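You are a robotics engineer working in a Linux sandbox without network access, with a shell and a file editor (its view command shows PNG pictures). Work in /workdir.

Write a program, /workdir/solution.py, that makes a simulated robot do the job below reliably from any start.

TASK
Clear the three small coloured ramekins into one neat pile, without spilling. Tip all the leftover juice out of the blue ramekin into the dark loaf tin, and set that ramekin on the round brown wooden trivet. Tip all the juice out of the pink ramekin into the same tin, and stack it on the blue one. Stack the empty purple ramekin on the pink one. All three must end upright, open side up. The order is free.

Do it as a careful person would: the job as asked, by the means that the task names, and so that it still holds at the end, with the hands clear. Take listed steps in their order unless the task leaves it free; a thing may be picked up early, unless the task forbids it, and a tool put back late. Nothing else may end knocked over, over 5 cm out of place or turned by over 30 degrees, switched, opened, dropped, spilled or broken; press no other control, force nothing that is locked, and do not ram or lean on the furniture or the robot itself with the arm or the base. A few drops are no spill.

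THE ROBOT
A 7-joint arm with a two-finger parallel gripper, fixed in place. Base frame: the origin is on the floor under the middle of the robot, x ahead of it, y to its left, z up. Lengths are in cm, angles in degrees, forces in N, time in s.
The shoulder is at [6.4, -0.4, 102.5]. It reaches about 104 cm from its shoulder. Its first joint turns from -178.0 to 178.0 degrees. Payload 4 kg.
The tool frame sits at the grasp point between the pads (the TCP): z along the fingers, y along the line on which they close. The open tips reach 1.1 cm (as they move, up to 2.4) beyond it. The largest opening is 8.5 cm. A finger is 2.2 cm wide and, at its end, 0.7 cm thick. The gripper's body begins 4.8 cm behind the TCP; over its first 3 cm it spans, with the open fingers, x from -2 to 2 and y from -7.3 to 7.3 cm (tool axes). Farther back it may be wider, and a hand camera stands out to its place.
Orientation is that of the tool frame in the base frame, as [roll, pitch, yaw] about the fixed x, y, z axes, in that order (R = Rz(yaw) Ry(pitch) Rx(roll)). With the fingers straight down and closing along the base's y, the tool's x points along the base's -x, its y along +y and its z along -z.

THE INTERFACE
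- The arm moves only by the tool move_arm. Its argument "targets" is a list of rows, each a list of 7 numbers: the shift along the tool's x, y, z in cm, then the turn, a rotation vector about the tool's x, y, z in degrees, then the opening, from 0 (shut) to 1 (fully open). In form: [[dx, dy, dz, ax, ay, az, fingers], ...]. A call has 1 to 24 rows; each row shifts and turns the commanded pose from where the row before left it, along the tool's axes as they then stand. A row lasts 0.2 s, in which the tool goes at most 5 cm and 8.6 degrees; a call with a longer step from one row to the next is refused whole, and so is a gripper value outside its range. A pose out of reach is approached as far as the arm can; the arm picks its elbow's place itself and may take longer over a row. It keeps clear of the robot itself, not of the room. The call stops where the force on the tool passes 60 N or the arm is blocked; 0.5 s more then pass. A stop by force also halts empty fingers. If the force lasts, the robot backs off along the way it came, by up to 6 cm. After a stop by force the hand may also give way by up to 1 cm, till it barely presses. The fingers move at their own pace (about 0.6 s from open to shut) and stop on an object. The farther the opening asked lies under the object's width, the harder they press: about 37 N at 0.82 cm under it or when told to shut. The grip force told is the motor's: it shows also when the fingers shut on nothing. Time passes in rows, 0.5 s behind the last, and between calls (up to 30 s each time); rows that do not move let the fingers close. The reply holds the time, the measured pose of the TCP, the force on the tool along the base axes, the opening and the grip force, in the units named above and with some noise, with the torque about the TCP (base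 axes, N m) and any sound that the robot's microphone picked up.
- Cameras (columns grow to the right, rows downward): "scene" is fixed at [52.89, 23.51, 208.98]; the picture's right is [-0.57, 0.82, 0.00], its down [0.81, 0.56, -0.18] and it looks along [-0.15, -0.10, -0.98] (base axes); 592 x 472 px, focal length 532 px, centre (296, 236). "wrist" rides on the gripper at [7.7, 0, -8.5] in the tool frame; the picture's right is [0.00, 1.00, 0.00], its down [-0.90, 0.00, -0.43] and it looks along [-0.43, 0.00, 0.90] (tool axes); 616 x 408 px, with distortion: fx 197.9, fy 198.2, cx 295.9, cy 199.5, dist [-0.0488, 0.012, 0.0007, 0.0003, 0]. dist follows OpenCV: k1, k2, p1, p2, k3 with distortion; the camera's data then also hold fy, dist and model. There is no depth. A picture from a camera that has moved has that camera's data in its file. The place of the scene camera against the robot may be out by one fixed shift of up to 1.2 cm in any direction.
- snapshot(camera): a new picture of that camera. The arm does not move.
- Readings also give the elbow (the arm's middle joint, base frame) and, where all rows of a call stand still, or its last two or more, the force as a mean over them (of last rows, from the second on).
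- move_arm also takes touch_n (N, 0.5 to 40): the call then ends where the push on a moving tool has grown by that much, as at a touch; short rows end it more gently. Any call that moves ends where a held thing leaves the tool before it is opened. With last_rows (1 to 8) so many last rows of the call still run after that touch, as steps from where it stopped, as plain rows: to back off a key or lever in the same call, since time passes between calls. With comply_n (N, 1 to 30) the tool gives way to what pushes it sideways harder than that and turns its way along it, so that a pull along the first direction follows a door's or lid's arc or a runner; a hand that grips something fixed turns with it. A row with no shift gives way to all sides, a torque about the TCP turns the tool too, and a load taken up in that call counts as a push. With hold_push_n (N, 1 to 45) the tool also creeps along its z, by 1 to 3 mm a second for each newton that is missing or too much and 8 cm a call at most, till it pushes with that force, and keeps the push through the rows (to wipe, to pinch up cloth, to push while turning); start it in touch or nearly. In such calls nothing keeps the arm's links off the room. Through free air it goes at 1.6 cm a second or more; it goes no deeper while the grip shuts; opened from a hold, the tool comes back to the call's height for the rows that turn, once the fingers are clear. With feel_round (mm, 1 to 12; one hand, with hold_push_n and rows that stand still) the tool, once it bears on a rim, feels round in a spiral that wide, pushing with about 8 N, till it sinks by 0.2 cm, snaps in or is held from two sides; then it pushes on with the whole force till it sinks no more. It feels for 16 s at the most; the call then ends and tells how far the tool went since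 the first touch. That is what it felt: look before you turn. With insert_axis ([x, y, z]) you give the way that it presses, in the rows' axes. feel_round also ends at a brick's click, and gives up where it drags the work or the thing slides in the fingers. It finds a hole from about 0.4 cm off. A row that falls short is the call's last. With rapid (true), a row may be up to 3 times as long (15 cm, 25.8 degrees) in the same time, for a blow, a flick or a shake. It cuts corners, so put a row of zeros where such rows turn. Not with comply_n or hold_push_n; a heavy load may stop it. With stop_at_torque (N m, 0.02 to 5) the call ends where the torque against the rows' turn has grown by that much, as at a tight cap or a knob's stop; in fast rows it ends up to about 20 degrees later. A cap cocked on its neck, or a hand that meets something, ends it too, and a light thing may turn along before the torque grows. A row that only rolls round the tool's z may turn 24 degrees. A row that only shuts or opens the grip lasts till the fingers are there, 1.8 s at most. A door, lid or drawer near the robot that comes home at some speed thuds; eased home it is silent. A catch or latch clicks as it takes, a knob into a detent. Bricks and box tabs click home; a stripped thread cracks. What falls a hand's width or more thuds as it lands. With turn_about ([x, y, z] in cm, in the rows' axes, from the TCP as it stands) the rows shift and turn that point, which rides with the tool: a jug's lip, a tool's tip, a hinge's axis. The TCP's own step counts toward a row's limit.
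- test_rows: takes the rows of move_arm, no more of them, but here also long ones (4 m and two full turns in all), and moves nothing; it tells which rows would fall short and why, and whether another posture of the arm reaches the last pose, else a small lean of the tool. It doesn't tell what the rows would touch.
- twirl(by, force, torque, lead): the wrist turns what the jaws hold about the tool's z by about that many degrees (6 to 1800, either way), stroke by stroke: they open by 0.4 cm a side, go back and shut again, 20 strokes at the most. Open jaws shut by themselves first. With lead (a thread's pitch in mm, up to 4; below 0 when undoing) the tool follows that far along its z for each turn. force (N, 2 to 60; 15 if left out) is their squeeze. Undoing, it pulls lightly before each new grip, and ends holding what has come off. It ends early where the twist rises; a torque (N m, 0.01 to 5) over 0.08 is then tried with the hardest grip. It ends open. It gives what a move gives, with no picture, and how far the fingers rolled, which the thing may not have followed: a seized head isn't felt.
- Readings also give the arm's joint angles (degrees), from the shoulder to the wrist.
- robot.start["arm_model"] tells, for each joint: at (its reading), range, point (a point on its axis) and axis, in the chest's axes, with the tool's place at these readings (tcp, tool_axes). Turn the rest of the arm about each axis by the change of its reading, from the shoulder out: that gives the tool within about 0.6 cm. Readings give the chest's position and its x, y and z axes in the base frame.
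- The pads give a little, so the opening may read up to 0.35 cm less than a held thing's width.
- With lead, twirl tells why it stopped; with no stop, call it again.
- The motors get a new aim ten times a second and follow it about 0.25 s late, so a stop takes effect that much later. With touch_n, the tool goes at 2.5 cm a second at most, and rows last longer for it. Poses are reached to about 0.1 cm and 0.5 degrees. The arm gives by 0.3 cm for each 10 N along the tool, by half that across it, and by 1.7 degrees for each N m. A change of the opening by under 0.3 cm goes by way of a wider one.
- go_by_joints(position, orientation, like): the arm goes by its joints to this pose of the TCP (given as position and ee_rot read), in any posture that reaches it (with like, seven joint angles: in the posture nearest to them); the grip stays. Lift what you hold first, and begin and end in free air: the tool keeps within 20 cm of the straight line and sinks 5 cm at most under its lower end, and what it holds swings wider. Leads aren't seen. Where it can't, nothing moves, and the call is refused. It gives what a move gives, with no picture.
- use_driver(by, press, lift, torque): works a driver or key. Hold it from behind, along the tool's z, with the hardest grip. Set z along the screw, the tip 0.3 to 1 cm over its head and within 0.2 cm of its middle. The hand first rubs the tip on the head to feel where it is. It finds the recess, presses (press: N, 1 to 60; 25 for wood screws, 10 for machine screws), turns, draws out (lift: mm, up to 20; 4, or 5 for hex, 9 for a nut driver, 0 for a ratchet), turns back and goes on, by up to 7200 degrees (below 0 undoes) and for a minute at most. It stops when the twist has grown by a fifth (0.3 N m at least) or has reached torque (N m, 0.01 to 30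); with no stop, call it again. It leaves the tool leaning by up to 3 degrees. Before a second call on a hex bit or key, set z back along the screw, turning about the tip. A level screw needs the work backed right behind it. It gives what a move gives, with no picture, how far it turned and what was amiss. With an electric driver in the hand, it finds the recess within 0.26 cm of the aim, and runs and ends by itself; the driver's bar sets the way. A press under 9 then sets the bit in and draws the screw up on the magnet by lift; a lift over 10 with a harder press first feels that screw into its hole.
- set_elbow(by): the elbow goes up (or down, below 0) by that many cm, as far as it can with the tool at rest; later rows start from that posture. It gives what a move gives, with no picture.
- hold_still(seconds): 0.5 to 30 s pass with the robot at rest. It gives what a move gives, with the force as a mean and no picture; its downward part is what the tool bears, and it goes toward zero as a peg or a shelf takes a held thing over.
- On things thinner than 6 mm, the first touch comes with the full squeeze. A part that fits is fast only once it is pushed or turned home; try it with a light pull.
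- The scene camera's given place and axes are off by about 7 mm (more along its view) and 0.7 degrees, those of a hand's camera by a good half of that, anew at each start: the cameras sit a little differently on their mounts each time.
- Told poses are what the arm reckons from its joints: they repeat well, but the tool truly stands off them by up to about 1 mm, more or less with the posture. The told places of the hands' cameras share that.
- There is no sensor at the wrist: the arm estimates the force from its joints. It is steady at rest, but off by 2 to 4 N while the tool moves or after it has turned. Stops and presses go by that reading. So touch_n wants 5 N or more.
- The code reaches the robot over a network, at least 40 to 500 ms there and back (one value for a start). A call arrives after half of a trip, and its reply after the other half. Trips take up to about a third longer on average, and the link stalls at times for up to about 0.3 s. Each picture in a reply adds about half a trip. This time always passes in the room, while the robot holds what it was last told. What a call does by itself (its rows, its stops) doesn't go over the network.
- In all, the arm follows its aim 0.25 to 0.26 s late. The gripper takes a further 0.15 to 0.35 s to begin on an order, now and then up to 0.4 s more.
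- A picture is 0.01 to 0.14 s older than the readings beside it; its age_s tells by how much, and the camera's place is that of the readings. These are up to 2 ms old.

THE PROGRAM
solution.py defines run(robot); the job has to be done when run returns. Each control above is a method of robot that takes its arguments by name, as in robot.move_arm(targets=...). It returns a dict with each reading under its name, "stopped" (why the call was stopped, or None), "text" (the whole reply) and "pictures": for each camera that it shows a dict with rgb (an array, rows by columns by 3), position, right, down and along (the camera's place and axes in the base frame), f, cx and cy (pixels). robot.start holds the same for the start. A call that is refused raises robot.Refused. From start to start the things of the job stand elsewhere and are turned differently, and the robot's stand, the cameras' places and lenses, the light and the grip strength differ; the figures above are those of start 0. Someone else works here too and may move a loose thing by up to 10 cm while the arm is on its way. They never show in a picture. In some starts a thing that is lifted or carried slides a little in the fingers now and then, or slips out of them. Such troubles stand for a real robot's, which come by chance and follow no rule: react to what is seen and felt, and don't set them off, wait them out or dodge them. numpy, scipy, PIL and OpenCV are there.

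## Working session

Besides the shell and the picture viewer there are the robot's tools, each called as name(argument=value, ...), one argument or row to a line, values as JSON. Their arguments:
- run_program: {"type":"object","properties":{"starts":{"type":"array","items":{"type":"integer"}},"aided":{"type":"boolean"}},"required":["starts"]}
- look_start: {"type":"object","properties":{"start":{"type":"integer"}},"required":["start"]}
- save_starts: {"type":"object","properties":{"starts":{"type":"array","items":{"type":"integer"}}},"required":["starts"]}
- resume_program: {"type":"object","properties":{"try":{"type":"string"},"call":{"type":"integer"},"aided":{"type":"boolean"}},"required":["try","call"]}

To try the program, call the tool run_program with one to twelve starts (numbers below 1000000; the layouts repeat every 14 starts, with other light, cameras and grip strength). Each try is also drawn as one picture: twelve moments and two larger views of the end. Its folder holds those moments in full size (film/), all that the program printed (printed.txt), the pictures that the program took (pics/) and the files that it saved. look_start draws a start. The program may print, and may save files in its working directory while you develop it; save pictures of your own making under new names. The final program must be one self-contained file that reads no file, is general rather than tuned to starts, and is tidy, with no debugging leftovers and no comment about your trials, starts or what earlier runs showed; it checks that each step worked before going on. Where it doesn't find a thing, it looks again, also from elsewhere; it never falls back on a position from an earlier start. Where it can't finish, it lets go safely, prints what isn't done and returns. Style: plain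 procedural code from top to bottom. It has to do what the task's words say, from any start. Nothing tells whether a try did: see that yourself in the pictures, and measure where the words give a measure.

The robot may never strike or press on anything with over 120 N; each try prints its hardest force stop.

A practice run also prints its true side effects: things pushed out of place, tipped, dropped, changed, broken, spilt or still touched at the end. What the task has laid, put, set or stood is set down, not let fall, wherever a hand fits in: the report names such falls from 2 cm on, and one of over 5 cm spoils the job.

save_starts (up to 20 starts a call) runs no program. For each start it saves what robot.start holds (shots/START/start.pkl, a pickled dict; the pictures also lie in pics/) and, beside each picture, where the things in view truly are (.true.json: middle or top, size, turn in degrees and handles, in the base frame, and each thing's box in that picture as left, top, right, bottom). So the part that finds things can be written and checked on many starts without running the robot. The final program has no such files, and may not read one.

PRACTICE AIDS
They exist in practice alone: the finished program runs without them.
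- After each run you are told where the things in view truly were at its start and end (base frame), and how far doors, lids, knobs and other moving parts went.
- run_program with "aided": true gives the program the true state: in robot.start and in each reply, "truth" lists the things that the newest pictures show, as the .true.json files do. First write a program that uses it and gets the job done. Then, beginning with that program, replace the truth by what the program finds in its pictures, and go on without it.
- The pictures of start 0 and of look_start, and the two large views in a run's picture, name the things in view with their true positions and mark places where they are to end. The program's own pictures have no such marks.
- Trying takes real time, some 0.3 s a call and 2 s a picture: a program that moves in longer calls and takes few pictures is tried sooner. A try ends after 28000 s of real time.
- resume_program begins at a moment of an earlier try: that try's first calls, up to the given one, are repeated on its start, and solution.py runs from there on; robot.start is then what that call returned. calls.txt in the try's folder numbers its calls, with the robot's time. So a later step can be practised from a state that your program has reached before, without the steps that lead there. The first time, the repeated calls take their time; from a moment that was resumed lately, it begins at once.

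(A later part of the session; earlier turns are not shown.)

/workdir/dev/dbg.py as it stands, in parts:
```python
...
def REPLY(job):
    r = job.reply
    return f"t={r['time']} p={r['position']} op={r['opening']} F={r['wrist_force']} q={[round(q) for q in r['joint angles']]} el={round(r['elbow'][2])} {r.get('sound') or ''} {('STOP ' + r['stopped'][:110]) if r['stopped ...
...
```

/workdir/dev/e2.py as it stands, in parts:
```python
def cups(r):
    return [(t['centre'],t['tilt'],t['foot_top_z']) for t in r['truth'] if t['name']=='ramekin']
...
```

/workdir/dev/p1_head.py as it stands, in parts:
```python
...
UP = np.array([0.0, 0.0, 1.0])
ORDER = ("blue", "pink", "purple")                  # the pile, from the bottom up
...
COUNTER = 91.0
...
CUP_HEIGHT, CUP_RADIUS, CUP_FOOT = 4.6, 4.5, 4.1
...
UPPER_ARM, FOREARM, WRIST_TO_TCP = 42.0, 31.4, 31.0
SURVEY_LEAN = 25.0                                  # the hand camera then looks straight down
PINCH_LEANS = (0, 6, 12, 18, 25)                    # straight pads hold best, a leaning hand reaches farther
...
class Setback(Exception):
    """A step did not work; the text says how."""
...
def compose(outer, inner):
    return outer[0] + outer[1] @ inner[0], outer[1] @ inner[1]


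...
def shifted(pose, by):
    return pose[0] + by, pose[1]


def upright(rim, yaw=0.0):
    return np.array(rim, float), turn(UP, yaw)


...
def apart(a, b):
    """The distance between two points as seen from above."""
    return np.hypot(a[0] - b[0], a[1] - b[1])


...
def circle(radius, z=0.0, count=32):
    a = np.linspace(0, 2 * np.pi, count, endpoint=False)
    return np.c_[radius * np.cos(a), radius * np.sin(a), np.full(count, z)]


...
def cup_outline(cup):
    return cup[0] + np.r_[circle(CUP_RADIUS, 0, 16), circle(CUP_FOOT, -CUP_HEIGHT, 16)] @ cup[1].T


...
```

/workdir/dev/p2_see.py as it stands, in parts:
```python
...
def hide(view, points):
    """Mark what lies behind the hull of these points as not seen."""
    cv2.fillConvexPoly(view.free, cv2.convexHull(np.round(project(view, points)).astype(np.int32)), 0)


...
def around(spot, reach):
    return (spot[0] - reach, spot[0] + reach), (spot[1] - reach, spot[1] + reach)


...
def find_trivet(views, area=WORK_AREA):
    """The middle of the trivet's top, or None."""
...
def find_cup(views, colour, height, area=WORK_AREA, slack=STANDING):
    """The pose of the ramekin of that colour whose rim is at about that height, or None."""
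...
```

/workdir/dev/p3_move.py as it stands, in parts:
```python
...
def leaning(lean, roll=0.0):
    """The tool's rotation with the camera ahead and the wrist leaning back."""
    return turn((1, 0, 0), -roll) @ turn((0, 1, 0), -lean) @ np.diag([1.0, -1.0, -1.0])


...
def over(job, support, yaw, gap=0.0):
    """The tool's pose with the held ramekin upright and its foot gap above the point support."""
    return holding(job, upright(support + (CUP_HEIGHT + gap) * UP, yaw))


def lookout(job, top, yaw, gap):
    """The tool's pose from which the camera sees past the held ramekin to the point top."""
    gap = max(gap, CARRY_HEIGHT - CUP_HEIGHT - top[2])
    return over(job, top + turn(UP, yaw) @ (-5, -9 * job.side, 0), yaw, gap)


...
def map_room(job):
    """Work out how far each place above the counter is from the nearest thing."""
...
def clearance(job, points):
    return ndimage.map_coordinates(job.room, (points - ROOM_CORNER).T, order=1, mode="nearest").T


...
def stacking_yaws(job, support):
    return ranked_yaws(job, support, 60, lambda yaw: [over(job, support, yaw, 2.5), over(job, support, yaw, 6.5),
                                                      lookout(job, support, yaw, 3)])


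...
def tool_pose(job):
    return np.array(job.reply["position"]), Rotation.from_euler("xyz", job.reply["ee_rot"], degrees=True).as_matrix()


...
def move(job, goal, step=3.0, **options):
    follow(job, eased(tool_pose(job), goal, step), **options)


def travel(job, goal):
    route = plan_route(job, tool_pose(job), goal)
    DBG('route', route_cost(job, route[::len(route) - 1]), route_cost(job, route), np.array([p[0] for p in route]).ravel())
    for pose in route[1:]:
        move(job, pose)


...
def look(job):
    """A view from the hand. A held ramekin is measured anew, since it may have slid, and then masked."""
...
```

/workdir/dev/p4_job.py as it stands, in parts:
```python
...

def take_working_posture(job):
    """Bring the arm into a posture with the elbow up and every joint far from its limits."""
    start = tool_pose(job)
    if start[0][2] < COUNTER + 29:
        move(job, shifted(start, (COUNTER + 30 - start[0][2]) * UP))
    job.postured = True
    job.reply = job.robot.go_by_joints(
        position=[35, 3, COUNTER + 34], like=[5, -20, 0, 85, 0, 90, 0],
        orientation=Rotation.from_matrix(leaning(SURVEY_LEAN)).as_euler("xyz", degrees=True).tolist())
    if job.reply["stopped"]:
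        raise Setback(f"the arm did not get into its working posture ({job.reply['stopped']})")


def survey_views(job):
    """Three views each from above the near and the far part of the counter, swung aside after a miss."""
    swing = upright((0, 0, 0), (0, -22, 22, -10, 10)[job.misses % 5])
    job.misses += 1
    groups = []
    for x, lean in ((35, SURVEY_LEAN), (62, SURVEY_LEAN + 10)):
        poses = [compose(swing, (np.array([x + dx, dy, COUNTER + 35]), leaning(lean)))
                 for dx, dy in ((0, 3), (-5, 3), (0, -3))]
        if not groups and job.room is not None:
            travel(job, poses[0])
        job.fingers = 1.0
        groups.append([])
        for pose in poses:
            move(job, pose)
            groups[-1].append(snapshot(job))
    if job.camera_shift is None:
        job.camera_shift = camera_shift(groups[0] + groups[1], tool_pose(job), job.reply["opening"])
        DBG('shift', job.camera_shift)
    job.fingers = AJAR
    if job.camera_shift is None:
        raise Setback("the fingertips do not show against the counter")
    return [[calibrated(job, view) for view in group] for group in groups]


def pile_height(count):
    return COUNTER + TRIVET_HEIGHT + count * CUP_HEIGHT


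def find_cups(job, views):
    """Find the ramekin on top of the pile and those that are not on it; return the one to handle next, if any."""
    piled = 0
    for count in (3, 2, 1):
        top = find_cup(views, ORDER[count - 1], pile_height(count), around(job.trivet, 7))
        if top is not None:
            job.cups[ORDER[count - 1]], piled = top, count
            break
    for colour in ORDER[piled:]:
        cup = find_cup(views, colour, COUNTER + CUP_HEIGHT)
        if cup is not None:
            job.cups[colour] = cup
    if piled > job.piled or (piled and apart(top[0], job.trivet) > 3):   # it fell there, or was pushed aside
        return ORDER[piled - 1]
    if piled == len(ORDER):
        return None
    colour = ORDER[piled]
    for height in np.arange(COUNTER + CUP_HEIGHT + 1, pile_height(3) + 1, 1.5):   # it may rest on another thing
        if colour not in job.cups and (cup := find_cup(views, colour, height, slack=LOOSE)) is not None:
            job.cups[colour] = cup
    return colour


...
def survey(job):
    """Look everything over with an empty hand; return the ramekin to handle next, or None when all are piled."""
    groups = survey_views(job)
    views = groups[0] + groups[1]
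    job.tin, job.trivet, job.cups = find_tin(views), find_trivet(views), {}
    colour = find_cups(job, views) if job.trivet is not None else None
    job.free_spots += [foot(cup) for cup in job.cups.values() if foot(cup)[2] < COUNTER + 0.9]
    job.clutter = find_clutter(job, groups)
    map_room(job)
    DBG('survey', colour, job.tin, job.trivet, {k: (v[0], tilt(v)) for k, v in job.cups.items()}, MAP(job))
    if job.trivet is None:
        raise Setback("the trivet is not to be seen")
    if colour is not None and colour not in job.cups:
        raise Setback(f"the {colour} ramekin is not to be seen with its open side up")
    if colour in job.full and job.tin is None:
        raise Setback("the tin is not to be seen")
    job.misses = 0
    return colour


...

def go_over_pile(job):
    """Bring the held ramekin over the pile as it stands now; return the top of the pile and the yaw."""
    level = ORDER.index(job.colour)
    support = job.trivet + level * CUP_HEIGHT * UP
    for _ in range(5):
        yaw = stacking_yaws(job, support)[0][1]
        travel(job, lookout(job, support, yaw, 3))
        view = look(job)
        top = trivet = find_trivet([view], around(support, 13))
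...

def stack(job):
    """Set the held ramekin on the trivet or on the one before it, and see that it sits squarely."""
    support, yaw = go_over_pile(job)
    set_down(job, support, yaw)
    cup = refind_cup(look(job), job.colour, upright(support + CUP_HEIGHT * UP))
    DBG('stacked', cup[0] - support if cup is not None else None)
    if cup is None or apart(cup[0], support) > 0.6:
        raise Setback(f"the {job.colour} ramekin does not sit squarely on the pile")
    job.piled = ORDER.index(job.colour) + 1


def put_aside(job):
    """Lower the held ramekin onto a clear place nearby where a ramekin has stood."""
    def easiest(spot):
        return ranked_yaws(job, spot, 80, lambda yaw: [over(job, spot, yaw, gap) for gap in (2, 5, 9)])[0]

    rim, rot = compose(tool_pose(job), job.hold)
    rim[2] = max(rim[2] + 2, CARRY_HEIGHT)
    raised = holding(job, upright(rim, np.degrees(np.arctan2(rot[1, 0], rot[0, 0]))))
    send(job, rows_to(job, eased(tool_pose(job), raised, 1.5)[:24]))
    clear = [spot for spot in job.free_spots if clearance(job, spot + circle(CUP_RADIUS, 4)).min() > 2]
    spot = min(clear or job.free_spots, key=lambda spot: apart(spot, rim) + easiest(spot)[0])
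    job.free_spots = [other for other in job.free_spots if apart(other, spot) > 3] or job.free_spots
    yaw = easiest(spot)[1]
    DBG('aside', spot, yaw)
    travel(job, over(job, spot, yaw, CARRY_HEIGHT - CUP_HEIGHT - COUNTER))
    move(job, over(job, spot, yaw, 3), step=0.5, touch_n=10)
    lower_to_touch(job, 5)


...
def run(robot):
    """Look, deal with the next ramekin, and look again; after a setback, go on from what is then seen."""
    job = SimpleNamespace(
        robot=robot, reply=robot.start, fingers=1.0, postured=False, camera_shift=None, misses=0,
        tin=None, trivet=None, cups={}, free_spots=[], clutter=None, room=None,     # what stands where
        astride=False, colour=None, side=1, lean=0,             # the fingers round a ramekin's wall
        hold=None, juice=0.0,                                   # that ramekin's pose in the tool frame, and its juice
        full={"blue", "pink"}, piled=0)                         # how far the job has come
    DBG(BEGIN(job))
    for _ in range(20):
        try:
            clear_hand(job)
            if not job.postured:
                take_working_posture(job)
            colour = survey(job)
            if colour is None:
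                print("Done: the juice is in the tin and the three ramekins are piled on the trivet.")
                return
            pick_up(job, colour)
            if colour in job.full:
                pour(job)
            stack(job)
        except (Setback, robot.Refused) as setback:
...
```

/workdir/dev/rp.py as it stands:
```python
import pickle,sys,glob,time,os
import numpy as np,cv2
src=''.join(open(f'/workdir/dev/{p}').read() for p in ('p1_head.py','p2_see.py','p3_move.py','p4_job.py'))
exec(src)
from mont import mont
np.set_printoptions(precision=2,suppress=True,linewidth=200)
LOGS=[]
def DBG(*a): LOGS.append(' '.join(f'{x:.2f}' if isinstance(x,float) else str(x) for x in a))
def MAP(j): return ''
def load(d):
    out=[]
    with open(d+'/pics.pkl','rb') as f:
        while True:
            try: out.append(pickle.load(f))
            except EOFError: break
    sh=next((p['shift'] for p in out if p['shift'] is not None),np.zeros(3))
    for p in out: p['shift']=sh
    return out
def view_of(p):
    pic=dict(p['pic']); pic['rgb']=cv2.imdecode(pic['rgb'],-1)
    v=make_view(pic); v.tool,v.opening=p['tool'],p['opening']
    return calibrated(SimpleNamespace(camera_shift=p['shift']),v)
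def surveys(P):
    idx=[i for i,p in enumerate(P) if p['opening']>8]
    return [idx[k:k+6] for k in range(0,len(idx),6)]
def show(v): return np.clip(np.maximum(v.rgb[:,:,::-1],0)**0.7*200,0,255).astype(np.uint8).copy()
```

```bash
cd /workdir; for s in 52 116; do echo == $s; grep -n "^grip\|SETBACK\|^FAKE\|^aside\|^stacked\|^trivet\|STOP" runs/017_start$s/log.txt | grep -v "force on the tool changed" | sed 's/  */ /g' | cut -c1-130; done
```

```text
== 52
22:trivet [ 58.2 -31.8] 0.98 0.67
42:grip blue 1 0 5.17 3.15 [ 3.15 6.04 9.09 12.15 15.84 4.18 7.06 10.06 13.15 16.84]
60:SETBACK the blue ramekin has slid in the fingers
62:aside [59.43 4.84 91. ] 5.17
94:trivet [ 58.2 -31.8] 0.97 0.68
114:grip blue 1 0 5.18 3.15 [ 3.15 6.04 9.09 12.15 15.84 4.19 7.06 10.07 13.15 16.84]
132:FAKE [-1.26 9.42 0. ]
166:trivet [ 57.74 -31.58] 0.97 0.58
173:trivet [ 58.14 -32.18] 0.95 0.57
179:trivet [ 58.54 -31.98] 1.00 0.56
192:stacked [-0.09 -0.11 4.59]
215:trivet [ 58.2 -31.6] 0.79 0.63
232:grip pink 1 0 3.07 3.62 [ 3.62 6.23 9.14 12.21 15.88 4.69 7.29 10.18 13.25 16.91]
250:SETBACK the pink ramekin has slid in the fingers
252:aside [43.08 1.98 90.96] 3.06
284:trivet [ 58.2 -31.6] 0.79 0.63
302:grip pink 1 0 3.05 3.60 [ 3.6 6.2 9.12 12.22 15.89 5.09 7.7 10.61 13.72 17.39]
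320:FAKE [9.18 2.46 0. ]
358:trivet [ 58.78 -31.54] 0.97 0.48
368:trivet [ 57.8 -32.18] 0.91 0.47
375:trivet [ 58.4 -31.98] 1.00 0.57
388:stacked [-0.09 -0.11 4.57]
411:trivet [ 58.2 -31.6] 0.73 0.62
423:grip purple 1 0 -11.69 5.47 [ 5.47 6.43 8.84 11.82 15.59 6.5 7.46 9.86 12.84 16.6 ]
441:FAKE [-8.39 4.46 0. ]
450:trivet [ 57.61 -31.94] 0.93 0.48
451:SETBACK the pink ramekin is no longer in the middle of the trivet
453:aside [ 57.54 -10.69 91. ] -11.71
487:trivet [ 58.2 -31.8] 0.73 0.63
499:grip pink 1 0 18.17 1.18 [ 1.18 3.49 6.7 10.3 14.5 2.18 4.49 7.7 11.3 15.5 ]
517:FAKE [ 2.55 -9.15 0. ]
523:SETBACK the hand did not get where it was sent (out of reach)
525:aside [43.22 1.99 90.97] 3.05
559:trivet [ 58.2 -31.6] 0.79 0.62
576:grip pink 1 0 2.87 2.87 [ 2.87 5.63 8.64 11.79 15.6 3.89 6.65 9.65 12.8 16.61]
594:FAKE [3.86 8.68 0. ]
601:trivet [ 58.26 -31.92] 1.00 0.62
602:SETBACK the blue ramekin is no longer in the middle of the trivet
604:aside [59.53 4.85 91. ] 5.18
638:trivet [ 58.2 -31.6] 0.79 0.63
656:grip blue 1 0 -11.62 0.46 [ 0.46 3.68 7.22 10.74 14.86 2.11 5.33 8.75 12.21 16.26]
674:FAKE [-8.74 -3.71 0. ]
686:trivet [ 57.66 -32.11] 0.98 0.60
693:trivet [ 58.06 -32.31] 0.99 0.56
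699:trivet [ 58.46 -32.11] 1.00 0.54
712:stacked [-0.05 -0. 4.59]
735:trivet [ 58.2 -31.8] 0.80 0.63
753:grip pink 1 0 5.25 3.02 [ 3.02 5.77 8.73 11.86 15.64 4.03 6.78 9.73 12.86 16.64]
771:FAKE [ 8.72 -3.77 0. ]
777:SETBACK the hand did not get where it was sent (out of reach)
779:aside [59.55 4.92 90.97] 5.25
813:trivet [ 58.2 -31.8] 0.79 0.63
831:grip pink 1 0 15.22 3.33 [ 3.33 6.04 8.98 12.09 15.85 4.16 6.89 9.83 12.94 16.69]
849:FAKE [-3.8 8.71 0. ]
856:trivet [ 57.6 -31.89] 0.99 0.55
864:trivet [ 57.78 -32.17] 0.92 0.49
871:trivet [ 58.38 -31.97] 1.00 0.58
884:stacked [-0.08 -0.12 4.59]
907:trivet [ 58.2 -31.6] 0.73 0.63
918:grip purple 1 0 -11.55 5.62 [ 5.62 6.55 8.94 11.89 15.64 6.64 7.59 9.97 12.92 16.65]
936:FAKE [-2.62 -9.13 0. ]
947:trivet [ 57.78 -32.93] 0.75 0.35
957:trivet [ 58.46 -32.52] 0.69 0.41
964:trivet [ 58.46 -31.92] 0.98 0.56
977:stacked [-0.04 -0.04 4.6 ]
1000:trivet [ 58.2 -31.6] 0.74 0.62
== 116
22:trivet [ 62.8 -26.8] 0.99 0.66
42:grip blue 1 25 -6.39 1.12 [171.19 88.47 41.9 18.62 16.12 171.9 89.39 42.87 19.31 17. ]
60:SETBACK the blue ramekin has slid in the fingers
62:aside [69.48 -7.1 91.02] -16.38
94:trivet [ 62.8 -26.8] 0.99 0.66
114:grip blue 1 25 -6.54 0.99 [157.56 80.32 37.37 17.48 15.99 158.4 81.28 38.38 18.27 16.91]
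128:sent 8 {} t=148.2 p=[69.38, -3.08, 104.51] op=0.0 F=[0.1, -1.0, -1.3] q=[13, 29, 22, 75, -7, 53, 1] el=139 STOP stopped in row
129:SETBACK the blue ramekin slipped out of the fingers
155:trivet [ 62.8 -26.8] 0.99 0.66
175:grip blue 1 25 -6.27 1.02 [162.94 83.45 39.1 17.88 16.02 163.74 84.48 40.1 18.65 16.93]
193:SETBACK the blue ramekin has slid in the fingers
195:aside [69.4 -6.96 91.02] -16.26
227:trivet [ 62.8 -26.8] 0.99 0.66
247:grip blue 1 25 -6.28 1.01 [162.95 83.47 39.09 17.87 16.01 163.76 84.49 40.1 18.66 16.93]
265:FAKE [-4.86 -8.16 0. ]
301:trivet [ 62.94 -27.36] 0.96 0.61
308:trivet [ 63.14 -27.16] 0.98 0.58
314:trivet [ 63.34 -27.16] 1.00 0.55
327:stacked [ 0.01 -0.02 4.58]
350:trivet [ 62.8 -26.8] 0.83 0.62
368:grip pink 1 25 12.92 1.04 [136.5 67.31 29.34 16.11 16.04 137.16 68.16 29.53 16.76 16.93]
386:FAKE [9.12 2.65 0. ]
412:SETBACK the pink ramekin has slid in the fingers
414:aside [48. 9.64 90.97] 12.93
446:trivet [ 62.8 -26.8] 0.81 0.63
464:grip pink 1 0 12.95 3.55 [ 3.55 5.74 8.53 11.68 15.54 5.22 7.41 10.2 13.35 17.21]
482:FAKE [-8.48 4.28 0. ]
489:trivet [ 62.12 -26.92] 0.99 0.48
490:SETBACK the blue ramekin is no longer in the middle of the trivet
492:aside [52.67 -7.89 91.02] -9.59
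500:aside [69.51 -6.98 91.02] 33.73
532:trivet [ 62.8 -26.8] 0.80 0.63
550:grip blue 1 0 14.50 1.17 [ 1.17 3.86 7.36 10.88 14.97 2.44 5.11 8.53 12.03 16.11]
568:FAKE [ 3.28 -8.92 0. ]
576:SETBACK the hand did not get where it was sent (out of reach)
578:aside [48.17 9.7 91.04] 12.96
612:trivet [ 62.8 -26.8] 0.99 0.67
632:grip blue 1 0 13.04 2.42 [ 2.42 5.32 8.42 11.63 15.51 3.41 6.32 9.42 12.63 16.51]
650:FAKE [3.68 8.76 0. ]
657:trivet [ 63.28 -26.84] 1.00 0.62
668:trivet [ 63.08 -27.44] 0.96 0.56
674:trivet [ 63.48 -27.04] 1.00 0.57
687:stacked [0.09 0.01 4.6 ]
710:trivet [ 62.8 -26.8] 0.80 0.62
728:grip pink 1 0 33.83 4.52 [ 4.52 6.28 8.84 11.83 15.6 5.57 7.35 9.88 12.88 16.61]
733:SETBACK the pink ramekin is no longer where it was
756:trivet [ 62.8 -26.8] 0.81 0.62
774:grip pink 1 0 62.28 5.51 [ 5.51 6.35 8.63 11.75 15.57 6.98 8.86 11.11 13.74 16.85]
792:FAKE [ 8.99 -3.06 0. ]
800:SETBACK the hand did not get where it was sent (out of reach)
802:aside [48.38 9.82 91.06] 13.04
836:trivet [ 62.8 -26.8] 0.80 0.63
854:grip pink 1 0 13.24 3.60 [ 3.6 5.79 8.57 11.7 15.55 4.62 6.8 9.58 12.72 16.56]
872:FAKE [-4.49 8.37 0. ]
879:trivet [ 62.51 -26.83] 0.97 0.54
887:trivet [ 62.94 -27.21] 0.87 0.43
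894:trivet [ 63.14 -27.01] 0.99 0.57
907:stacked [ 0.02 -0.12 4.62]
930:trivet [ 62.8 -26.8] 0.75 0.62
943:grip purple 1 6 -9.55 5.26 [12.52 8.86 9.43 11.9 15.57 13.53 9.86 10.43 12.9 16.57]
961:FAKE [-2.43 -9.18 0. ]
970:trivet [ 62.77 -28.18] 0.75 0.36
980:trivet [ 63.13 -27.74] 0.63 0.38
987:trivet [ 63.53 -26.94] 0.99 0.53
1000:stacked [-0.02 0.03 4.62]
1025:trivet [ 62.8 -26.8] 0.77 0.62
```

```bash
cd /workdir; sed -n '446,503p' runs/017_start116/log.txt | grep -v "^gap" | sed 's/  */ /g' | cut -c1-250; sed -n '728,735p' runs/017_start116/log.txt | sed 's/  */ /g' | cut -c1-250; grep "^survey" runs/017_start116/log.txt | sed 's/  */ /g' | cut -c1-250
```

```text
trivet [ 62.8 -26.8] 0.81 0.63
cands purple 106.60 [0.16 0.15 0.12 0.05] []
fit pink [ 59.89 -24.19 101.99] [-0.28 -0.01 -0.01 0.03 0.05 -0.37] 0.26 0.37
fit pink [ 62.85 -24.04 101.99] [ 0.05 -0.49 -0.01 0.02 -0. -0.45] 0.25 0.51
cands pink 102.00 [0.27 0.23 0.19 0.18] [ 0.26 111.82 0.25 106.57]
fit blue [ 63.12 -27.24 97.41] [-0.05 0.06 0.01 -0.08 -0.15 0.07] 0.90 0.40
cands blue 97.40 [0.51 0.19 0.18 0.13] [ 0.9 112. ]
fit pink [48.18 9.7 95.64] [-0.07 -0.05 0.04 0.01 0.05 -0.2 ] 0.99 0.16
fit pink [52.67 -7.84 95.61] [-0.08 -0.09 0.01 -0.01 -0.06 -0.18] 1.00 0.16
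fit pink [ 63.31 -28.23 95.63] [-0.19 -0.23 0.03 0.01 -0.04 0.42] 0.58 0.62
fit pink [81.46 -9.38 95.6 ] [ 0.21 -0.25 0. 0. -0.01 0.14] 0.19 0.86
cands pink 95.60 [0.98 0.95 0.59 0.33] [ 0.99 10.88 1. 59.5 0.58 113.69 0.19 -4.9 ]
fit purple [48.18 9.7 95.64] [-0.07 -0.05 0.04 0.01 0.05 -0.2 ] 0.99 0.16
fit purple [52.67 -7.84 95.61] [-0.08 -0.09 0.01 -0.01 -0.06 -0.18] 1.00 0.16
fit purple [ 63.31 -28.23 95.63] [-0.19 -0.23 0.03 0.01 -0.04 0.42] 0.58 0.62
fit purple [81.46 -9.38 95.6 ] [ 0.21 -0.25 0. 0. -0.01 0.14] 0.19 0.86
cands purple 95.60 [0.98 0.95 0.59 0.33] [ 0.99 10.88 1. 59.5 0.58 113.69 0.19 -4.9 ]
survey pink [ 65.75 32.38 162. ] [ 62.8 -26.8 92.8] {blue: ([ 63.12 -27.24 97.41] 0.17), pink: ([48.18 9.7 95.64] 0.05), purple: ([52.67 -7.84 95.61] 0.07)} 
grip pink 1 0 12.95 3.55 [ 3.55 5.74 8.53 11.68 15.54 5.22 7.41 10.2 13.35 17.21]
route 19.55 19.55 [ 61.99 -2.89 125.98 47.25 13.75 101.04]
sent 13 {} t=530.4 p=[47.31, 13.69, 100.92] op=2.57 F=[-1.7, 1.5, -1.3] q=[156, -32, 112, 91, 34, 80, -36] el=138 
PIC 61 ram[63.1, -27.2, 95.1]0 loa[66.0, 32.7, 94.5]0 woo[63.0, -27.0, 92.8] ram[48.1, 9.6, 93.3]0 ram[52.6, -7.9, 93.3]0
fit pink [47.98 9.54 95.64] [-0.09 -0.07 0. 0.07 -0.03 -0.01] 1.00 0.25
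sent 2 {} t=533.0 p=[47.13, 13.57, 99.22] op=2.57 F=[-0.6, 1.1, -0.3] q=[156, -33, 112, 94, 35, 77, -38] el=138 
sent 11 {touch_n: 10} t=536.5 p=[47.02, 13.52, 94.55] op=2.57 F=[0.2, -1.0, -2.2] q=[158, -36, 115, 99, 38, 71, -40] el=137 
PIC 62 ram[63.1, -27.2, 95.1]0 loa[66.0, 32.7, 94.5]0 woo[63.0, -27.0, 92.8] ram[48.1, 9.6, 93.3]0 ram[52.6, -7.9, 93.3]0
fit pink [47.98 9.52 95.67] [-0. -0.06 0.02 0.1 -0.05 0.04] 1.00 0.23
sent 2 {} t=539.2 p=[47.01, 13.51, 94.57] op=0.66 F=[0.2, -0.6, -2.7] q=[157, -36, 115, 99, 38, 71, -40] el=137 
sent 8 {} t=541.9 p=[47.0, 13.59, 103.95] op=0.66 F=[-0.5, -0.6, -3.0] q=[155, -31, 109, 88, 32, 84, -34] el=139 
PIC 63 ram[63.1, -27.2, 95.1]0 loa[66.0, 32.7, 94.5]0 woo[63.0, -27.0, 92.8] ram[47.9, 9.6, 102.6]0 ram[52.6, -7.9, 93.3]0
fit pink [ 47.8 9.48 105.04] [-0.16 -0.03 0.02 -0.14 -0.59 -0.01] 1.00 0.10
held [ 47.81 9.5 102.74] [-0.16 -0.03 0.02] [-0.14 -0.59 -0. ] juice 0.00
FAKE [-8.48 4.28 0. ]
route 22.12 22.12 [ 47. 13.59 103.95 47.88 -24.84 103.89]
sent 14 {} t=548.2 p=[47.81, -24.89, 104.05] op=0.62 F=[-0.7, 0.0, -3.9] q=[116, -35, 119, 77, 34, 87, -20] el=137 
PIC 64 ram[63.1, -27.2, 95.1]0 loa[66.0, 32.7, 94.5]0 woo[63.0, -27.0, 92.8] ram[45.9, -28.6, 102.6]2 ram[52.6, -7.9, 93.3]0
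fit pink [ 45.91 -28.58 104.92] [-0.16 -0. -0.25 -0.42 0.55 -0. ] 1.00 0.07
held [ 45.86 -28.59 102.62] [-0.16 -0. -0.25] [-0.42 0.55 -0. ] juice 0.00
trivet [ 62.12 -26.92] 0.99 0.48
SETBACK the blue ramekin is no longer in the middle of the trivet
sent 3 {} t=551.1 p=[47.87, -24.83, 106.12] op=0.62 F=[-0.2, -0.8, -2.6] q=[115, -34, 117, 75, 33, 89, -19] el=138 
aside [52.67 -7.89 91.02] -9.59
route 12.70 12.70 [ 47.87 -24.83 106.12 53.52 -3.81 104.21]
sent 9 {} t=554.8 p=[53.51, -3.85, 104.22] op=0.62 F=[-1.4, -1.1, -3.3] q=[139, -34, 116, 79, 34, 87, -31] el=138 
sent 14 {touch_n: 10} t=558.5 p=[53.59, -3.82, 99.32] op=0.62 F=[1.3, -0.6, 2.2] q=[139, -37, 117, 86, 37, 80, -35] el=136 STOP stopped in row 12: the force on the tool changed by as much as was asked; the commanded pose now lies on the r
SETBACK the hand did not get where it was sent (stopped in row 12: the force on the tool changed by as much as was asked; the commanded pose now lies on the row's line, as far along as the tool got)
sent 5 {} t=560.5 p=[53.56, -3.83, 104.22] op=0.62 F=[0.3, -0.9, -2.5] q=[139, -35, 115, 79, 35, 87, -32] el=137 
aside [69.51 -6.98 91.02] 33.73
route 10.55 10.55 [ 53.56 -3.83 104.22 67.34 -3.43 104.2 ]
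sent 9 {} t=564.2 p=[67.33, -3.48, 104.05] op=0.62 F=[0.2, -0.6, -1.5] q=[157, -53, 114, 45, 51, 100, 16] el=128 
grip pink 1 0 33.83 4.52 [ 4.52 6.28 8.84 11.83 15.6 5.57 7.35 9.88 12.88 16.61]
route 16.17 16.17 [ 62.04 -2.87 126.03 67.46 -3.45 100.99]
gap (4.08 11)
sent 10 {} t=820.2 p=[67.39, -3.58, 100.95] op=2.57 F=[-0.6, -0.6, 1.7] q=[154, -57, 105, 51, 59, 99, 11] el=126 
PIC 94 ram[63.2, -27.4, 95.1]0 loa[66.0, 32.7, 94.5]0 woo[63.0, -27.0, 92.8] ram[72.1, 2.6, 93.3]0 ram[52.6, -7.9, 93.3]0
SETBACK the pink ramekin is no longer where it was
route 23.79 23.79 [ 67.39 -3.58 100.95 35. 3. 126. ]
gap (5.26 11)
survey blue [ 66.38 33. 162. ] [ 62.8 -26.8 92.8] {blue: ([69.48 -7.1 95.62] 0.08), pink: ([48.01 9.62 95.58] 0.03), purple: ([52.68 -7.88 95.63] 0.02)} 
survey blue [ 66. 33.12 162. ] [ 62.8 -26.8 92.8] {blue: ([69.44 -7.27 95.6 ] 0.07), pink: ([48. 9.64 95.57] 0.05), purple: ([52.68 -7.87 95.62] 0.04)} 
survey blue [ 66.12 33.12 162. ] [ 62.8 -26.8 92.8] {blue: ([69.4 -6.97 95.62] 0.07), pink: ([48.01 9.63 95.57] 0.04), purple: ([52.69 -7.87 95.62] 0.06)} 
survey blue [ 66.12 33.12 162. ] [ 62.8 -26.8 92.8] {blue: ([69.51 -6.98 95.62] 0.09), pink: ([47.99 9.61 95.59] 0.05), purple: ([52.67 -7.89 95.62] 0.02)} 
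survey pink [ 65.88 32.38 162. ] [ 62.8 -26.8 92.8] {blue: ([ 63.12 -27.24 97.42] 0.16), pink: ([47.99 9.63 95.58] 0.05), purple: ([52.67 -7.86 95.61] 0.05)} 
survey pink [ 65.75 32.38 162. ] [ 62.8 -26.8 92.8] {blue: ([ 63.12 -27.24 97.41] 0.17), pink: ([48.18 9.7 95.64] 0.05), purple: ([52.67 -7.84 95.61] 0.07)} 
survey blue [ 65.88 32.38 161. ] [ 62.8 -26.8 92.8] {blue: ([ 63.1 -27.23 97.41] 0.15), pink: ([69.78 -6.89 95.59] 0.11), purple: ([52.67 -7.85 95.62] 0.05)} 
survey blue [ 65.62 32.38 162. ] [ 62.8 -26.8 92.8] {blue: ([48.38 9.82 95.66] 0.01), pink: ([69.78 -6.89 95.6 ] 0.09), purple: ([52.67 -7.86 95.61] 0.04)} 
survey pink [ 65.75 32.38 162. ] [ 62.8 -26.8 92.8] {blue: ([ 63.23 -27.38 97.42] 0.16), pink: ([69.78 -6.89 95.59] 0.10), purple: ([52.67 -7.85 95.61] 0.03)} 
survey pink [ 65.88 32.38 162. ] [ 62.8 -26.8 92.8] {blue: ([ 63.25 -27.38 97.41] 0.17), pink: ([72.24 2.63 95.61] 0.10), purple: ([52.67 -7.85 95.61] 0.04)} 
survey pink [ 65.75 32.38 162. ] [ 62.8 -26.8 92.8] {blue: ([ 63.24 -27.37 97.42] 0.17), pink: ([48.7 10.05 95.63] 0.07), purple: ([52.66 -7.86 95.6 ] 0.05)} 
survey purple [ 65.75 32.38 162. ] [ 62.8 -26.8 92.8] {pink: ([ 63.34 -27.49 101.98] 0.14), purple: ([52.68 -7.85 95.62] 0.04)} 
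survey None [ 66. 32.38 161. ] [ 62.8 -26.8 92.8] {purple: ([ 63.32 -27.51 106.53] 0.20)} 
```

```bash
cd /workdir; for r in 017_start116 017_start52 016_start116 016_start113 016_start55; do echo $r; awk '/^survey/{print q} /^sent/{match($0,/q=\[[^]]*\] el=[0-9]+/); q=substr($0,RSTART,RLENGTH)}' runs/$r/log.txt | tr '\n' ';'; echo; done; grep "^sent" runs/017_start116/log.txt | awk 'NR>=95 && NR<=125' | sed 's/F=\[[^]]*\]//' | cut -c1-130; cd dev; python3 - <<'E'
from rp import *
L=pickle.load(open('../runs/017_start116/log.pkl','rb'))[5]
cl=L['map'].astype(float)
job=SimpleNamespace(tin=np.array([65.75,32.38,162]),trivet=np.array([54.3,-22.5,92.8]),cups={'purple':upright((52.67,-7.84,95.61))},clutter=cl)
map_room(job)
for s in ((48.18,9.7,91),(52.67,-7.89,91),(69.5,-7,91)):
    print(s,clearance(job,np.array(s)+circle(4.5,4)).min(), cl[apart(cl.T,s)<7.5].shape, cl[apart(cl.T,s)<7.5][:3])
E
```

```text
017_start116
q=[0, 11, 6, 65, -4, 69, 6] el=144;q=[10, 11, 20, 66, -9, 69, 9] el=144;q=[19, 11, 32, 66, -12, 70, 11] el=144;q=[31, 13, 50, 66, -19, 71, 16] el=143;q=[38, 15, 60, 67, -24, 72, 18] el=143;q=[124, -23, 100, 67, 33, 74, -16] el=142;q=[124, -24, 97, 67, 36, 75, -18] el=141;q=[125, -31, 83, 67, 50, 82, -26] el=139;q=[124, -30, 86, 67, 46, 80, -23] el=139;q=[124, -29, 87, 67, 46, 80, -24] el=140;q=[125, -32, 83, 67, 50, 82, -26] el=139;q=[124, -27, 91, 67, 42, 78, -21] el=140;q=[124, -23, 99, 67, 34, 75, -17] el=142;
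017_start52
q=[0, 11, 6, 65, -6, 70, 7] el=144;q=[7, 11, 16, 66, -8, 70, 8] el=144;q=[2, 11, 9, 66, -6, 69, 7] el=144;q=[10, 11, 19, 66, -9, 70, 9] el=144;q=[1, 10, 7, 66, -4, 69, 6] el=144;q=[5, 11, 13, 65, -7, 70, 8] el=144;q=[12, 11, 22, 66, -10, 69, 9] el=144;q=[26, 12, 43, 66, -17, 71, 14] el=144;q=[30, 13, 49, 67, -19, 71, 16] el=143;q=[39, 16, 64, 66, -26, 73, 20] el=143;q=[31, 13, 50, 66, -20, 72, 16] el=143;q=[24, 12, 39, 66, -15, 71, 13] el=144;
016_start116
q=[0, 11, 6, 65, -4, 69, 6] el=144;q=[2, 11, 10, 65, -6, 70, 7] el=144;q=[10, 11, 20, 65, -10, 70, 9] el=144;q=[7, 11, 15, 66, -8, 69, 8] el=144;q=[2, 11, 8, 65, -5, 70, 6] el=144;
016_start113
q=[0, 11, 6, 65, -5, 70, 6] el=144;q=[-5, 11, 0, 65, -3, 69, 5] el=144;q=[-7, 11, -4, 65, -1, 69, 4] el=144;q=[-17, 12, -16, 65, 2, 69, 2] el=144;
016_start55
q=[0, 10, 6, 66, -4, 69, 6] el=144;q=[0, 11, 7, 65, -5, 69, 7] el=144;q=[-1, 11, 6, 66, -5, 69, 6] el=144;q=[-4, 11, 1, 66, -3, 69, 5] el=144;
sent 3 {} t=460.2 p=[62.3, 40.53, 107.02] op=0.7  q=[53, 46, 41, 42, -24, 81, -7] el=132  
sent 12 {} t=464.4 p=[46.57, 13.62, 105.49] op=0.7  q=[72, 4, 54, 106, 0, 53, -5] el=144  
sent 14 {touch_n: 10} t=468.6 p=[46.75, 13.64, 99.27] op=0.66  q=[67, 10, 52, 113, -6, 42, 0] el=144  
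sent 21 {touch_n: 6} t=472.7 p=[46.72, 13.57, 96.38] op=0.7  q=[66, 13, 52, 116, -11, 37, 5] el=143  STOP stopped in row 15: the f
sent 2 {} t=474.5 p=[46.73, 13.58, 96.38] op=2.22  q=[66, 13, 52, 116, -11, 37, 5] el=143  
sent 8 {} t=477.1 p=[46.71, 13.62, 102.88] op=2.22  q=[71, 7, 54, 108, -2, 49, -3] el=144  
sent 11 {} t=480.9 p=[34.97, 2.86, 125.98] op=2.22  q=[68, -24, 26, 87, 27, 94, -35] el=141  
sent 2 {} t=483.0 p=[34.98, 3.05, 126.03] op=8.46  q=[68, -24, 25, 87, 27, 94, -36] el=141  
sent 3 {} t=485.5 p=[30.05, 2.98, 125.99] op=8.46  q=[66, -28, 16, 90, 27, 99, -42] el=140  
sent 4 {} t=488.3 p=[34.99, -3.0, 126.03] op=8.46  q=[70, -29, 31, 87, 30, 97, -30] el=139  
sent 11 {} t=492.5 p=[61.93, 2.98, 126.07] op=8.46  q=[133, -21, 103, 67, 35, 74, -23] el=142  
sent 3 {} t=495.1 p=[57.01, 3.01, 125.96] op=8.46  q=[114, -14, 90, 76, 26, 71, -20] el=144  
sent 4 {} t=497.8 p=[61.99, -2.89, 125.98] op=8.46  q=[124, -23, 100, 67, 33, 74, -16] el=142  
sent 13 {} t=530.4 p=[47.31, 13.69, 100.92] op=2.57  q=[156, -32, 112, 91, 34, 80, -36] el=138  
sent 2 {} t=533.0 p=[47.13, 13.57, 99.22] op=2.57  q=[156, -33, 112, 94, 35, 77, -38] el=138  
sent 11 {touch_n: 10} t=536.5 p=[47.02, 13.52, 94.55] op=2.57  q=[158, -36, 115, 99, 38, 71, -40] el=137  
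sent 2 {} t=539.2 p=[47.01, 13.51, 94.57] op=0.66  q=[157, -36, 115, 99, 38, 71, -40] el=137  
sent 8 {} t=541.9 p=[47.0, 13.59, 103.95] op=0.66  q=[155, -31, 109, 88, 32, 84, -34] el=139  
sent 14 {} t=548.2 p=[47.81, -24.89, 104.05] op=0.62  q=[116, -35, 119, 77, 34, 87, -20] el=137  
sent 3 {} t=551.1 p=[47.87, -24.83, 106.12] op=0.62  q=[115, -34, 117, 75, 33, 89, -19] el=138  
sent 9 {} t=554.8 p=[53.51, -3.85, 104.22] op=0.62  q=[139, -34, 116, 79, 34, 87, -31] el=138  
sent 14 {touch_n: 10} t=558.5 p=[53.59, -3.82, 99.32] op=0.62  q=[139, -37, 117, 86, 37, 80, -35] el=136  STOP stopped in row 12: 
sent 5 {} t=560.5 p=[53.56, -3.83, 104.22] op=0.62  q=[139, -35, 115, 79, 35, 87, -32] el=137  
sent 9 {} t=564.2 p=[67.33, -3.48, 104.05] op=0.62  q=[157, -53, 114, 45, 51, 100, 16] el=128  
sent 14 {touch_n: 10} t=568.3 p=[67.38, -3.41, 97.82] op=0.62  q=[153, -56, 113, 56, 53, 91, 11] el=127  
sent 21 {touch_n: 6} t=572.6 p=[67.46, -3.43, 94.72] op=0.62  q=[152, -57, 114, 60, 54, 88, 9] el=126  STOP stopped in row 16: the
sent 2 {} t=574.5 p=[67.47, -3.43, 94.72] op=2.18  q=[152, -57, 114, 60, 54, 88, 9] el=126  
sent 8 {} t=577.1 p=[67.47, -3.43, 101.24] op=2.18  q=[154, -54, 112, 51, 53, 96, 14] el=127  
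sent 15 {} t=581.8 p=[34.95, 2.89, 125.98] op=2.18  q=[73, -25, 27, 87, 29, 96, -38] el=141  
sent 2 {} t=583.8 p=[35.06, 3.08, 126.01] op=8.5  q=[73, -25, 28, 87, 29, 96, -38] el=141  
sent 3 {} t=586.3 p=[29.98, 2.96, 126.04] op=8.5  q=[71, -29, 17, 90, 29, 100, -45] el=140  
(48.18, 9.7, 91) 1.5736392290589043 (1, 3) [[49.62  4.11 98.25]]
(52.67, -7.89, 91) 0.025215945853560236 (0, 3) []
(69.5, -7, 91) 1.0 (644, 3) [[76.   -6.99 97.94]
 [76.   -7.19 97.94]
 [76.   -7.38 97.94]]
```

```bash
cd /workdir/dev; grep -h -m1 "^sent" ../runs/016_*/log.txt | cut -c1-130; python3 - <<'E'
def sub(path, old, new):
    s=open(path).read(); assert s.count(old)==1,(path,old,s.count(old)); open(path,'w').write(s.replace(old,new))
H,S,M,J=(f'{p}.py' for p in ('p1_head','p2_see','p3_move','p4_job'))
s=open(J).read()
a=s.index("def take_working_posture("); b=s.index("def survey_views(")
s=s[:a]+'''def go_to_survey_place(job):
    """Take the hand up over the near edge of the counter, with the elbow up and every joint far from its limits."""
    start, goal = tool_pose(job), (np.array([35.0, 3.0, COUNTER + 35]), leaning(SURVEY_LEAN))
    if job.room is not None:
        travel(job, goal)
    elif start[0][2] < COUNTER + 29:
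        move(job, shifted(start, (COUNTER + 30 - start[0][2]) * UP))
    if np.abs(np.subtract(job.reply["joint angles"], POSTURE)).max() > 25:
        try:
            job.reply = job.robot.go_by_joints(
                position=goal[0].tolist(), like=list(POSTURE),
                orientation=Rotation.from_matrix(goal[1]).as_euler("xyz", degrees=True).tolist())
            DBG('sent posture', REPLY(job))
        except job.robot.Refused:
            move(job, goal)
        if job.reply["stopped"]:
            raise Setback(f"the arm did not get into its working posture ({job.reply['stopped']})")


'''+s[b:]
a=s.index("def go_over_pile("); b=s.index("def stack(")
s=s[:a]+'''def note_pile(job, top):
    """Take the pile for the held ramekin to stand at the point top; return where that one's foot is to bear."""
    level = ORDER.index(job.colour)
    support = np.array([top[0], top[1], pile_height(level)])
    if level:
        job.cups[ORDER[level - 1]] = upright(support)
    if not level or apart(top, job.trivet) > 2:
        job.trivet = np.array([top[0], top[1], pile_height(0)])
    map_room(job)
    return support


def go_over_pile(job):
    """Bring the held ramekin over the pile as it stands now; return the top of the pile and the yaw."""
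    level = ORDER.index(job.colour)
    support = note_pile(job, job.trivet)
    for _ in range(5):
        yaw = stacking_yaws(job, support)[0][1]
        travel(job, lookout(job, support, yaw, 3))
        view, expected = look(job), support
        below = find_cup([view], ORDER[level - 1], pile_height(level), around(support, 13)) if level else None
        top = find_trivet([view], around(support, 13)) if below is None else below[0]
        if top is None:
            break
        support = note_pile(job, top)
        if apart(support, expected) > 2:
            continue
        if level and below is None:
            break
        move(job, over(job, support, yaw, 3), step=2.0)
        trivet = find_trivet([look(job)], around(support, 13))
        if trivet is not None and apart(trivet, job.trivet) < 1.5:
            return support, yaw
        if trivet is not None:
            job.trivet = trivet
            support = note_pile(job, trivet)
    raise Setback("the pile does not show as it should")


'''+s[b:]
open(J,'w').write(s)
sub(J,'''        if not groups and job.room is not None:
            travel(job, poses[0])
''','')
sub(J,'''    groups = survey_views(job)
''','''    go_to_survey_place(job)
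    groups = survey_views(job)
''')
sub(J,'''            if not job.postured:
                take_working_posture(job)
''','')
sub(J," postured=False,","")
sub(J,"apart(top[0], job.trivet) > 3)","apart(top[0], job.trivet) > 2)")
sub(J,'''    rim, rot = compose(tool_pose(job), job.hold)
    rim[2] = max(''','''    def crowding(spot):
        return max(2.5 - clearance(job, spot + circle(CUP_RADIUS, 4)).min(), 0)

    rim, rot = compose(tool_pose(job), job.hold)
    rim[2] = max(''')
sub(J,'''    clear = [spot for spot in job.free_spots if clearance(job, spot + circle(CUP_RADIUS, 4)).min() > 2]
    spot = min(clear or job.free_spots, key=lambda spot: apart(spot, rim) + easiest(spot)[0])
''','''    spot = min(job.free_spots, key=lambda spot: apart(spot, rim) + easiest(spot)[0] + 60 * crowding(spot) ** 2)
''')
sub(H,"SURVEY_LEAN = ","POSTURE = (5, -20, 0, 85, 0, 90, 0)                 # joint angles over the near edge of the counter\nSURVEY_LEAN = ")
E
cat > t20.py <<'E'
from rp import *
for d in sorted(glob.glob('../runs/016*')+glob.glob('../runs/017*')):
    P=load(d); out=[]
    for i,p in enumerate(P):
        if p['hold'] is None or p['colour']=='blue' or p['tool'][0][1]>-15 : continue
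        lv=ORDER.index(p['colour'])
        T=[np.array(t['centre']) for t in p['truth'] if t['name']=='ramekin' and abs(t['centre'][2]+2.3-pile_height(lv))<0.3]
        v=view_of(p); held=compose(v.tool,p['hold'])
        if not T or apart(T[0],held[0])<3 or apart(T[0],held[0])>22: continue
        hide(v,cup_outline(held)); LOGS.clear()
        c=find_cup([v],ORDER[lv-1],pile_height(lv),around(T[0],13))
        l=[x for x in LOGS if x.startswith('cands')][0]
        print(d[-8:],i,ORDER[lv-1],'%.0f'%apart(T[0],held[0]),None if c is None else (c[0]-T[0])[:2],' '.join(l.split()[3:]))
E
python3 t20.py
```

```text
sent 2 {} t=9.9 p=[35.0, 3.01, 125.98] op=8.51 F=[-4.5, -1.7, 3.9] q=[2, -18, -4, 86, 1, 87, -6] el=142  
sent 2 {} t=9.6 p=[35.01, 3.01, 125.96] op=8.5 F=[-2.4, 0.0, -5.5] q=[3, -18, -4, 86, 2, 87, -6] el=143  
sent 2 {} t=8.5 p=[34.98, 2.92, 126.0] op=8.51 F=[-2.1, 1.4, -1.0] q=[3, -18, -3, 86, 2, 87, -6] el=143  
sent 2 {} t=10.2 p=[35.06, 2.99, 125.98] op=8.51 F=[2.4, -1.4, 1.6] q=[2, -18, -4, 86, 1, 87, -6] el=142  
sent 2 {} t=9.0 p=[35.02, 3.01, 126.01] op=8.52 F=[-0.5, 2.5, -3.1] q=[3, -18, -4, 87, 2, 86, -7] el=142  
sent 2 {} t=9.2 p=[35.04, 2.94, 125.95] op=8.53 F=[-0.8, -0.2, -0.6] q=[2, -18, -4, 86, 1, 87, -6] el=142  
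start113 28 blue 11 [-0.02 -0.06] [0.95 0.23 0.21 0.19] [ 1. 97.05 0. 101.53]
start113 41 pink 10 [-0.    0.08] [1. 0.47 0.44 0.4 ] [ 1. 10.48 0. 2.31 0. 14.02 0. 27.22]
start116 38 blue 10 [-0.08 -0.07] [1. 0.45 0.36 0.3 ] [ 1. 95.2 0. 58.73 0. 59.95 0. 58.57]
start116 51 pink 10 [-0.03 -0.07] [1. 0.44 0.38 0.37] [ 1. 10.67 0. 13.8 0. 93.85 0. 16.12]
start119 28 blue 10 [0.04 0.07] [0.82 0.46 0.33 0.26] [ 1. 96.11 0. 100.12 0. 55.34 0. 51.34]
start119 47 pink 15 None [0.71 0.36 0.32 0.26] [ 0. 17.02 0. 23. 0. 35.79 0. 81.36]
start119 48 pink 10 [-0.02  0.03] [1. 0.43 0.42 0.4 ] [ 1. 10. 0. 70.86 0. 21.38 0. 14.08]
_start48 28 blue 10 [-0.03 -0.02] [0.96 0.53 0.42 0.32] [ 1. 95.34 0. 60.27 0. 60.92 0. 87.07]
_start48 41 pink 10 [0.03 0.05] [1. 0.43 0.41 0.39] [ 1. 7.62 0. 3.94 0. 25.06 0. 113.96]
_start51 30 blue 10 [0.04 0.05] [0.99 0.24 0.23 0.22] [ 1. 97.63 0. 61.53 0. 98.33 0. 54.46]
_start51 43 pink 10 [ 0.04 -0.02] [1. 0.47 0.44 0.36] [ 1. 9.72 0. 6.17 0. 13.12 0. 0. ]
_start55 28 blue 10 [0.04 0.02] [0.84 0.23 0.21 0.16] [ 0.99 82. 0. 103.22]
_start55 41 pink 10 [0.08 0.  ] [1. 0.44 0.42 0.39] [ 1. 8.83 0. 17.4 0. 47.98 0. 7.79]
_start55 43 pink 10 [ 0.08 -0.  ] [1. 0.43 0.41 0.39] [ 1. 10.38 0. 14.14 0. 61.61 0. 5.26]
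start116 64 blue 17 None [0.8 0.32 0.31 0.29] [ 0. 64.46 0. 98.52 0. 65.17 0. 61.92]
start116 113 blue 13 [-0.06 -0.01] [0.99 0.36 0.29 0.28] [ 1. 105.51 0. 57.82 0. 115.44 0. 60.84]
start116 114 blue 10 [ 0.02 -0.09] [0.96 0.48 0.36 0.32] [ 0.99 105.04 0. 108.76 0. 109.72 0. 60.47]
start116 127 pink 19 [ 0.03 -0.04] [1. 0.54 0.52 0.52] [ 1. 18.63 0.43 15.59 0. 113.87 0. 18.49]
start116 128 pink 10 [-0.01 -0.07] [1. 0.39 0.37 0.35] [ 1. 10.28 0. 99.46 0. 5.41 0. 77.1 ]
_start47 47 blue 17 [-0.02  0.12] [0.96 0.33 0.3 0.3 ] [ 0.97 114.31 0. 92.91 0. 70.45 0. 108.78]
_start47 48 blue 10 [0.06 0.14] [0.97 0.35 0.34 0.32] [ 1. 99.5 0. 60.39 0. 112.07 0. 75.31]
_start47 61 pink 6 [0.09 0.06] [1. 0.34 0.34 0.31] [ 1. 13.05 0. 58.55 0. 11.75 0. 13.46]
_start47 62 pink 10 [0.04 0.11] [1. 0.38 0.32 0.29] [ 1. 11.98 0. 4.2 0. 116.71 0. 130.1 ]
_start52 47 blue 10 [ 0.   -0.08] [1. 0.35 0.33 0.31] [ 1. 114.89 0. 105.22 0. 100.13 0. 63.25]
_start52 48 blue 10 [-0.05  0.04] [0.99 0.4 0.34 0.28] [ 1. 95.98 0. 63.27 0. 86.59 0. 107.37]
_start52 61 pink 17 [-3.55  0.35] [1. 0.74 0.31 0.25] [ 0. 7.01 0.56 9.49 0. 114.3 0. 113.49]
_start52 80 blue 4 None [0.55 0.33 0.32 0.23] [ 0. 75.49 0. 113.3 0. 64.91 0. 67.94]
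_start52 113 blue 13 [-0.02  0.13] [1. 0.39 0.26 0.21] [ 1. 102.51 0. 114.8 0. 60.11]
_start52 114 blue 10 [-0.14  0.02] [0.97 0.43 0.33 0.27] [ 1. 96.4 0. 63.07 0. 77.85 0. 65.65]
_start52 127 pink 19 [-0.14  0.08] [1. 0.58 0.51 0.43] [ 1. 23.61 0. 28.29 0.54 12.49 0. 104.01]
_start52 128 pink 10 [-0.14  0.02] [1. 0.54 0.41 0.41] [ 1. 11.73 0. 70.66 0. 7.88 0. 14.77]
_start56 55 blue 13 [-0.09 -0.03] [0.9 0.45 0.4 0.36] [ 0.99 116.61 0. 92.59 0. 110.95 0. 97.78]
_start56 56 blue 10 [-0.06  0.02] [0.88 0.43 0.42 0.31] [ 1. 97.07 0. 117.27 0. 117.28 0. 110.93]
_start56 84 pink 6 [-0.03 -0.19] [0.98 0.67 0.26 0.26] [ 1. 15.82 0.4 10.36 0. 10.64 0. 49.84]
_start56 85 pink 10 [-0.05 -0.08] [1. 0.37 0.34 0.33] [ 1. 10.8 0. 15.31 0. 54.77 0. 15.77]
```

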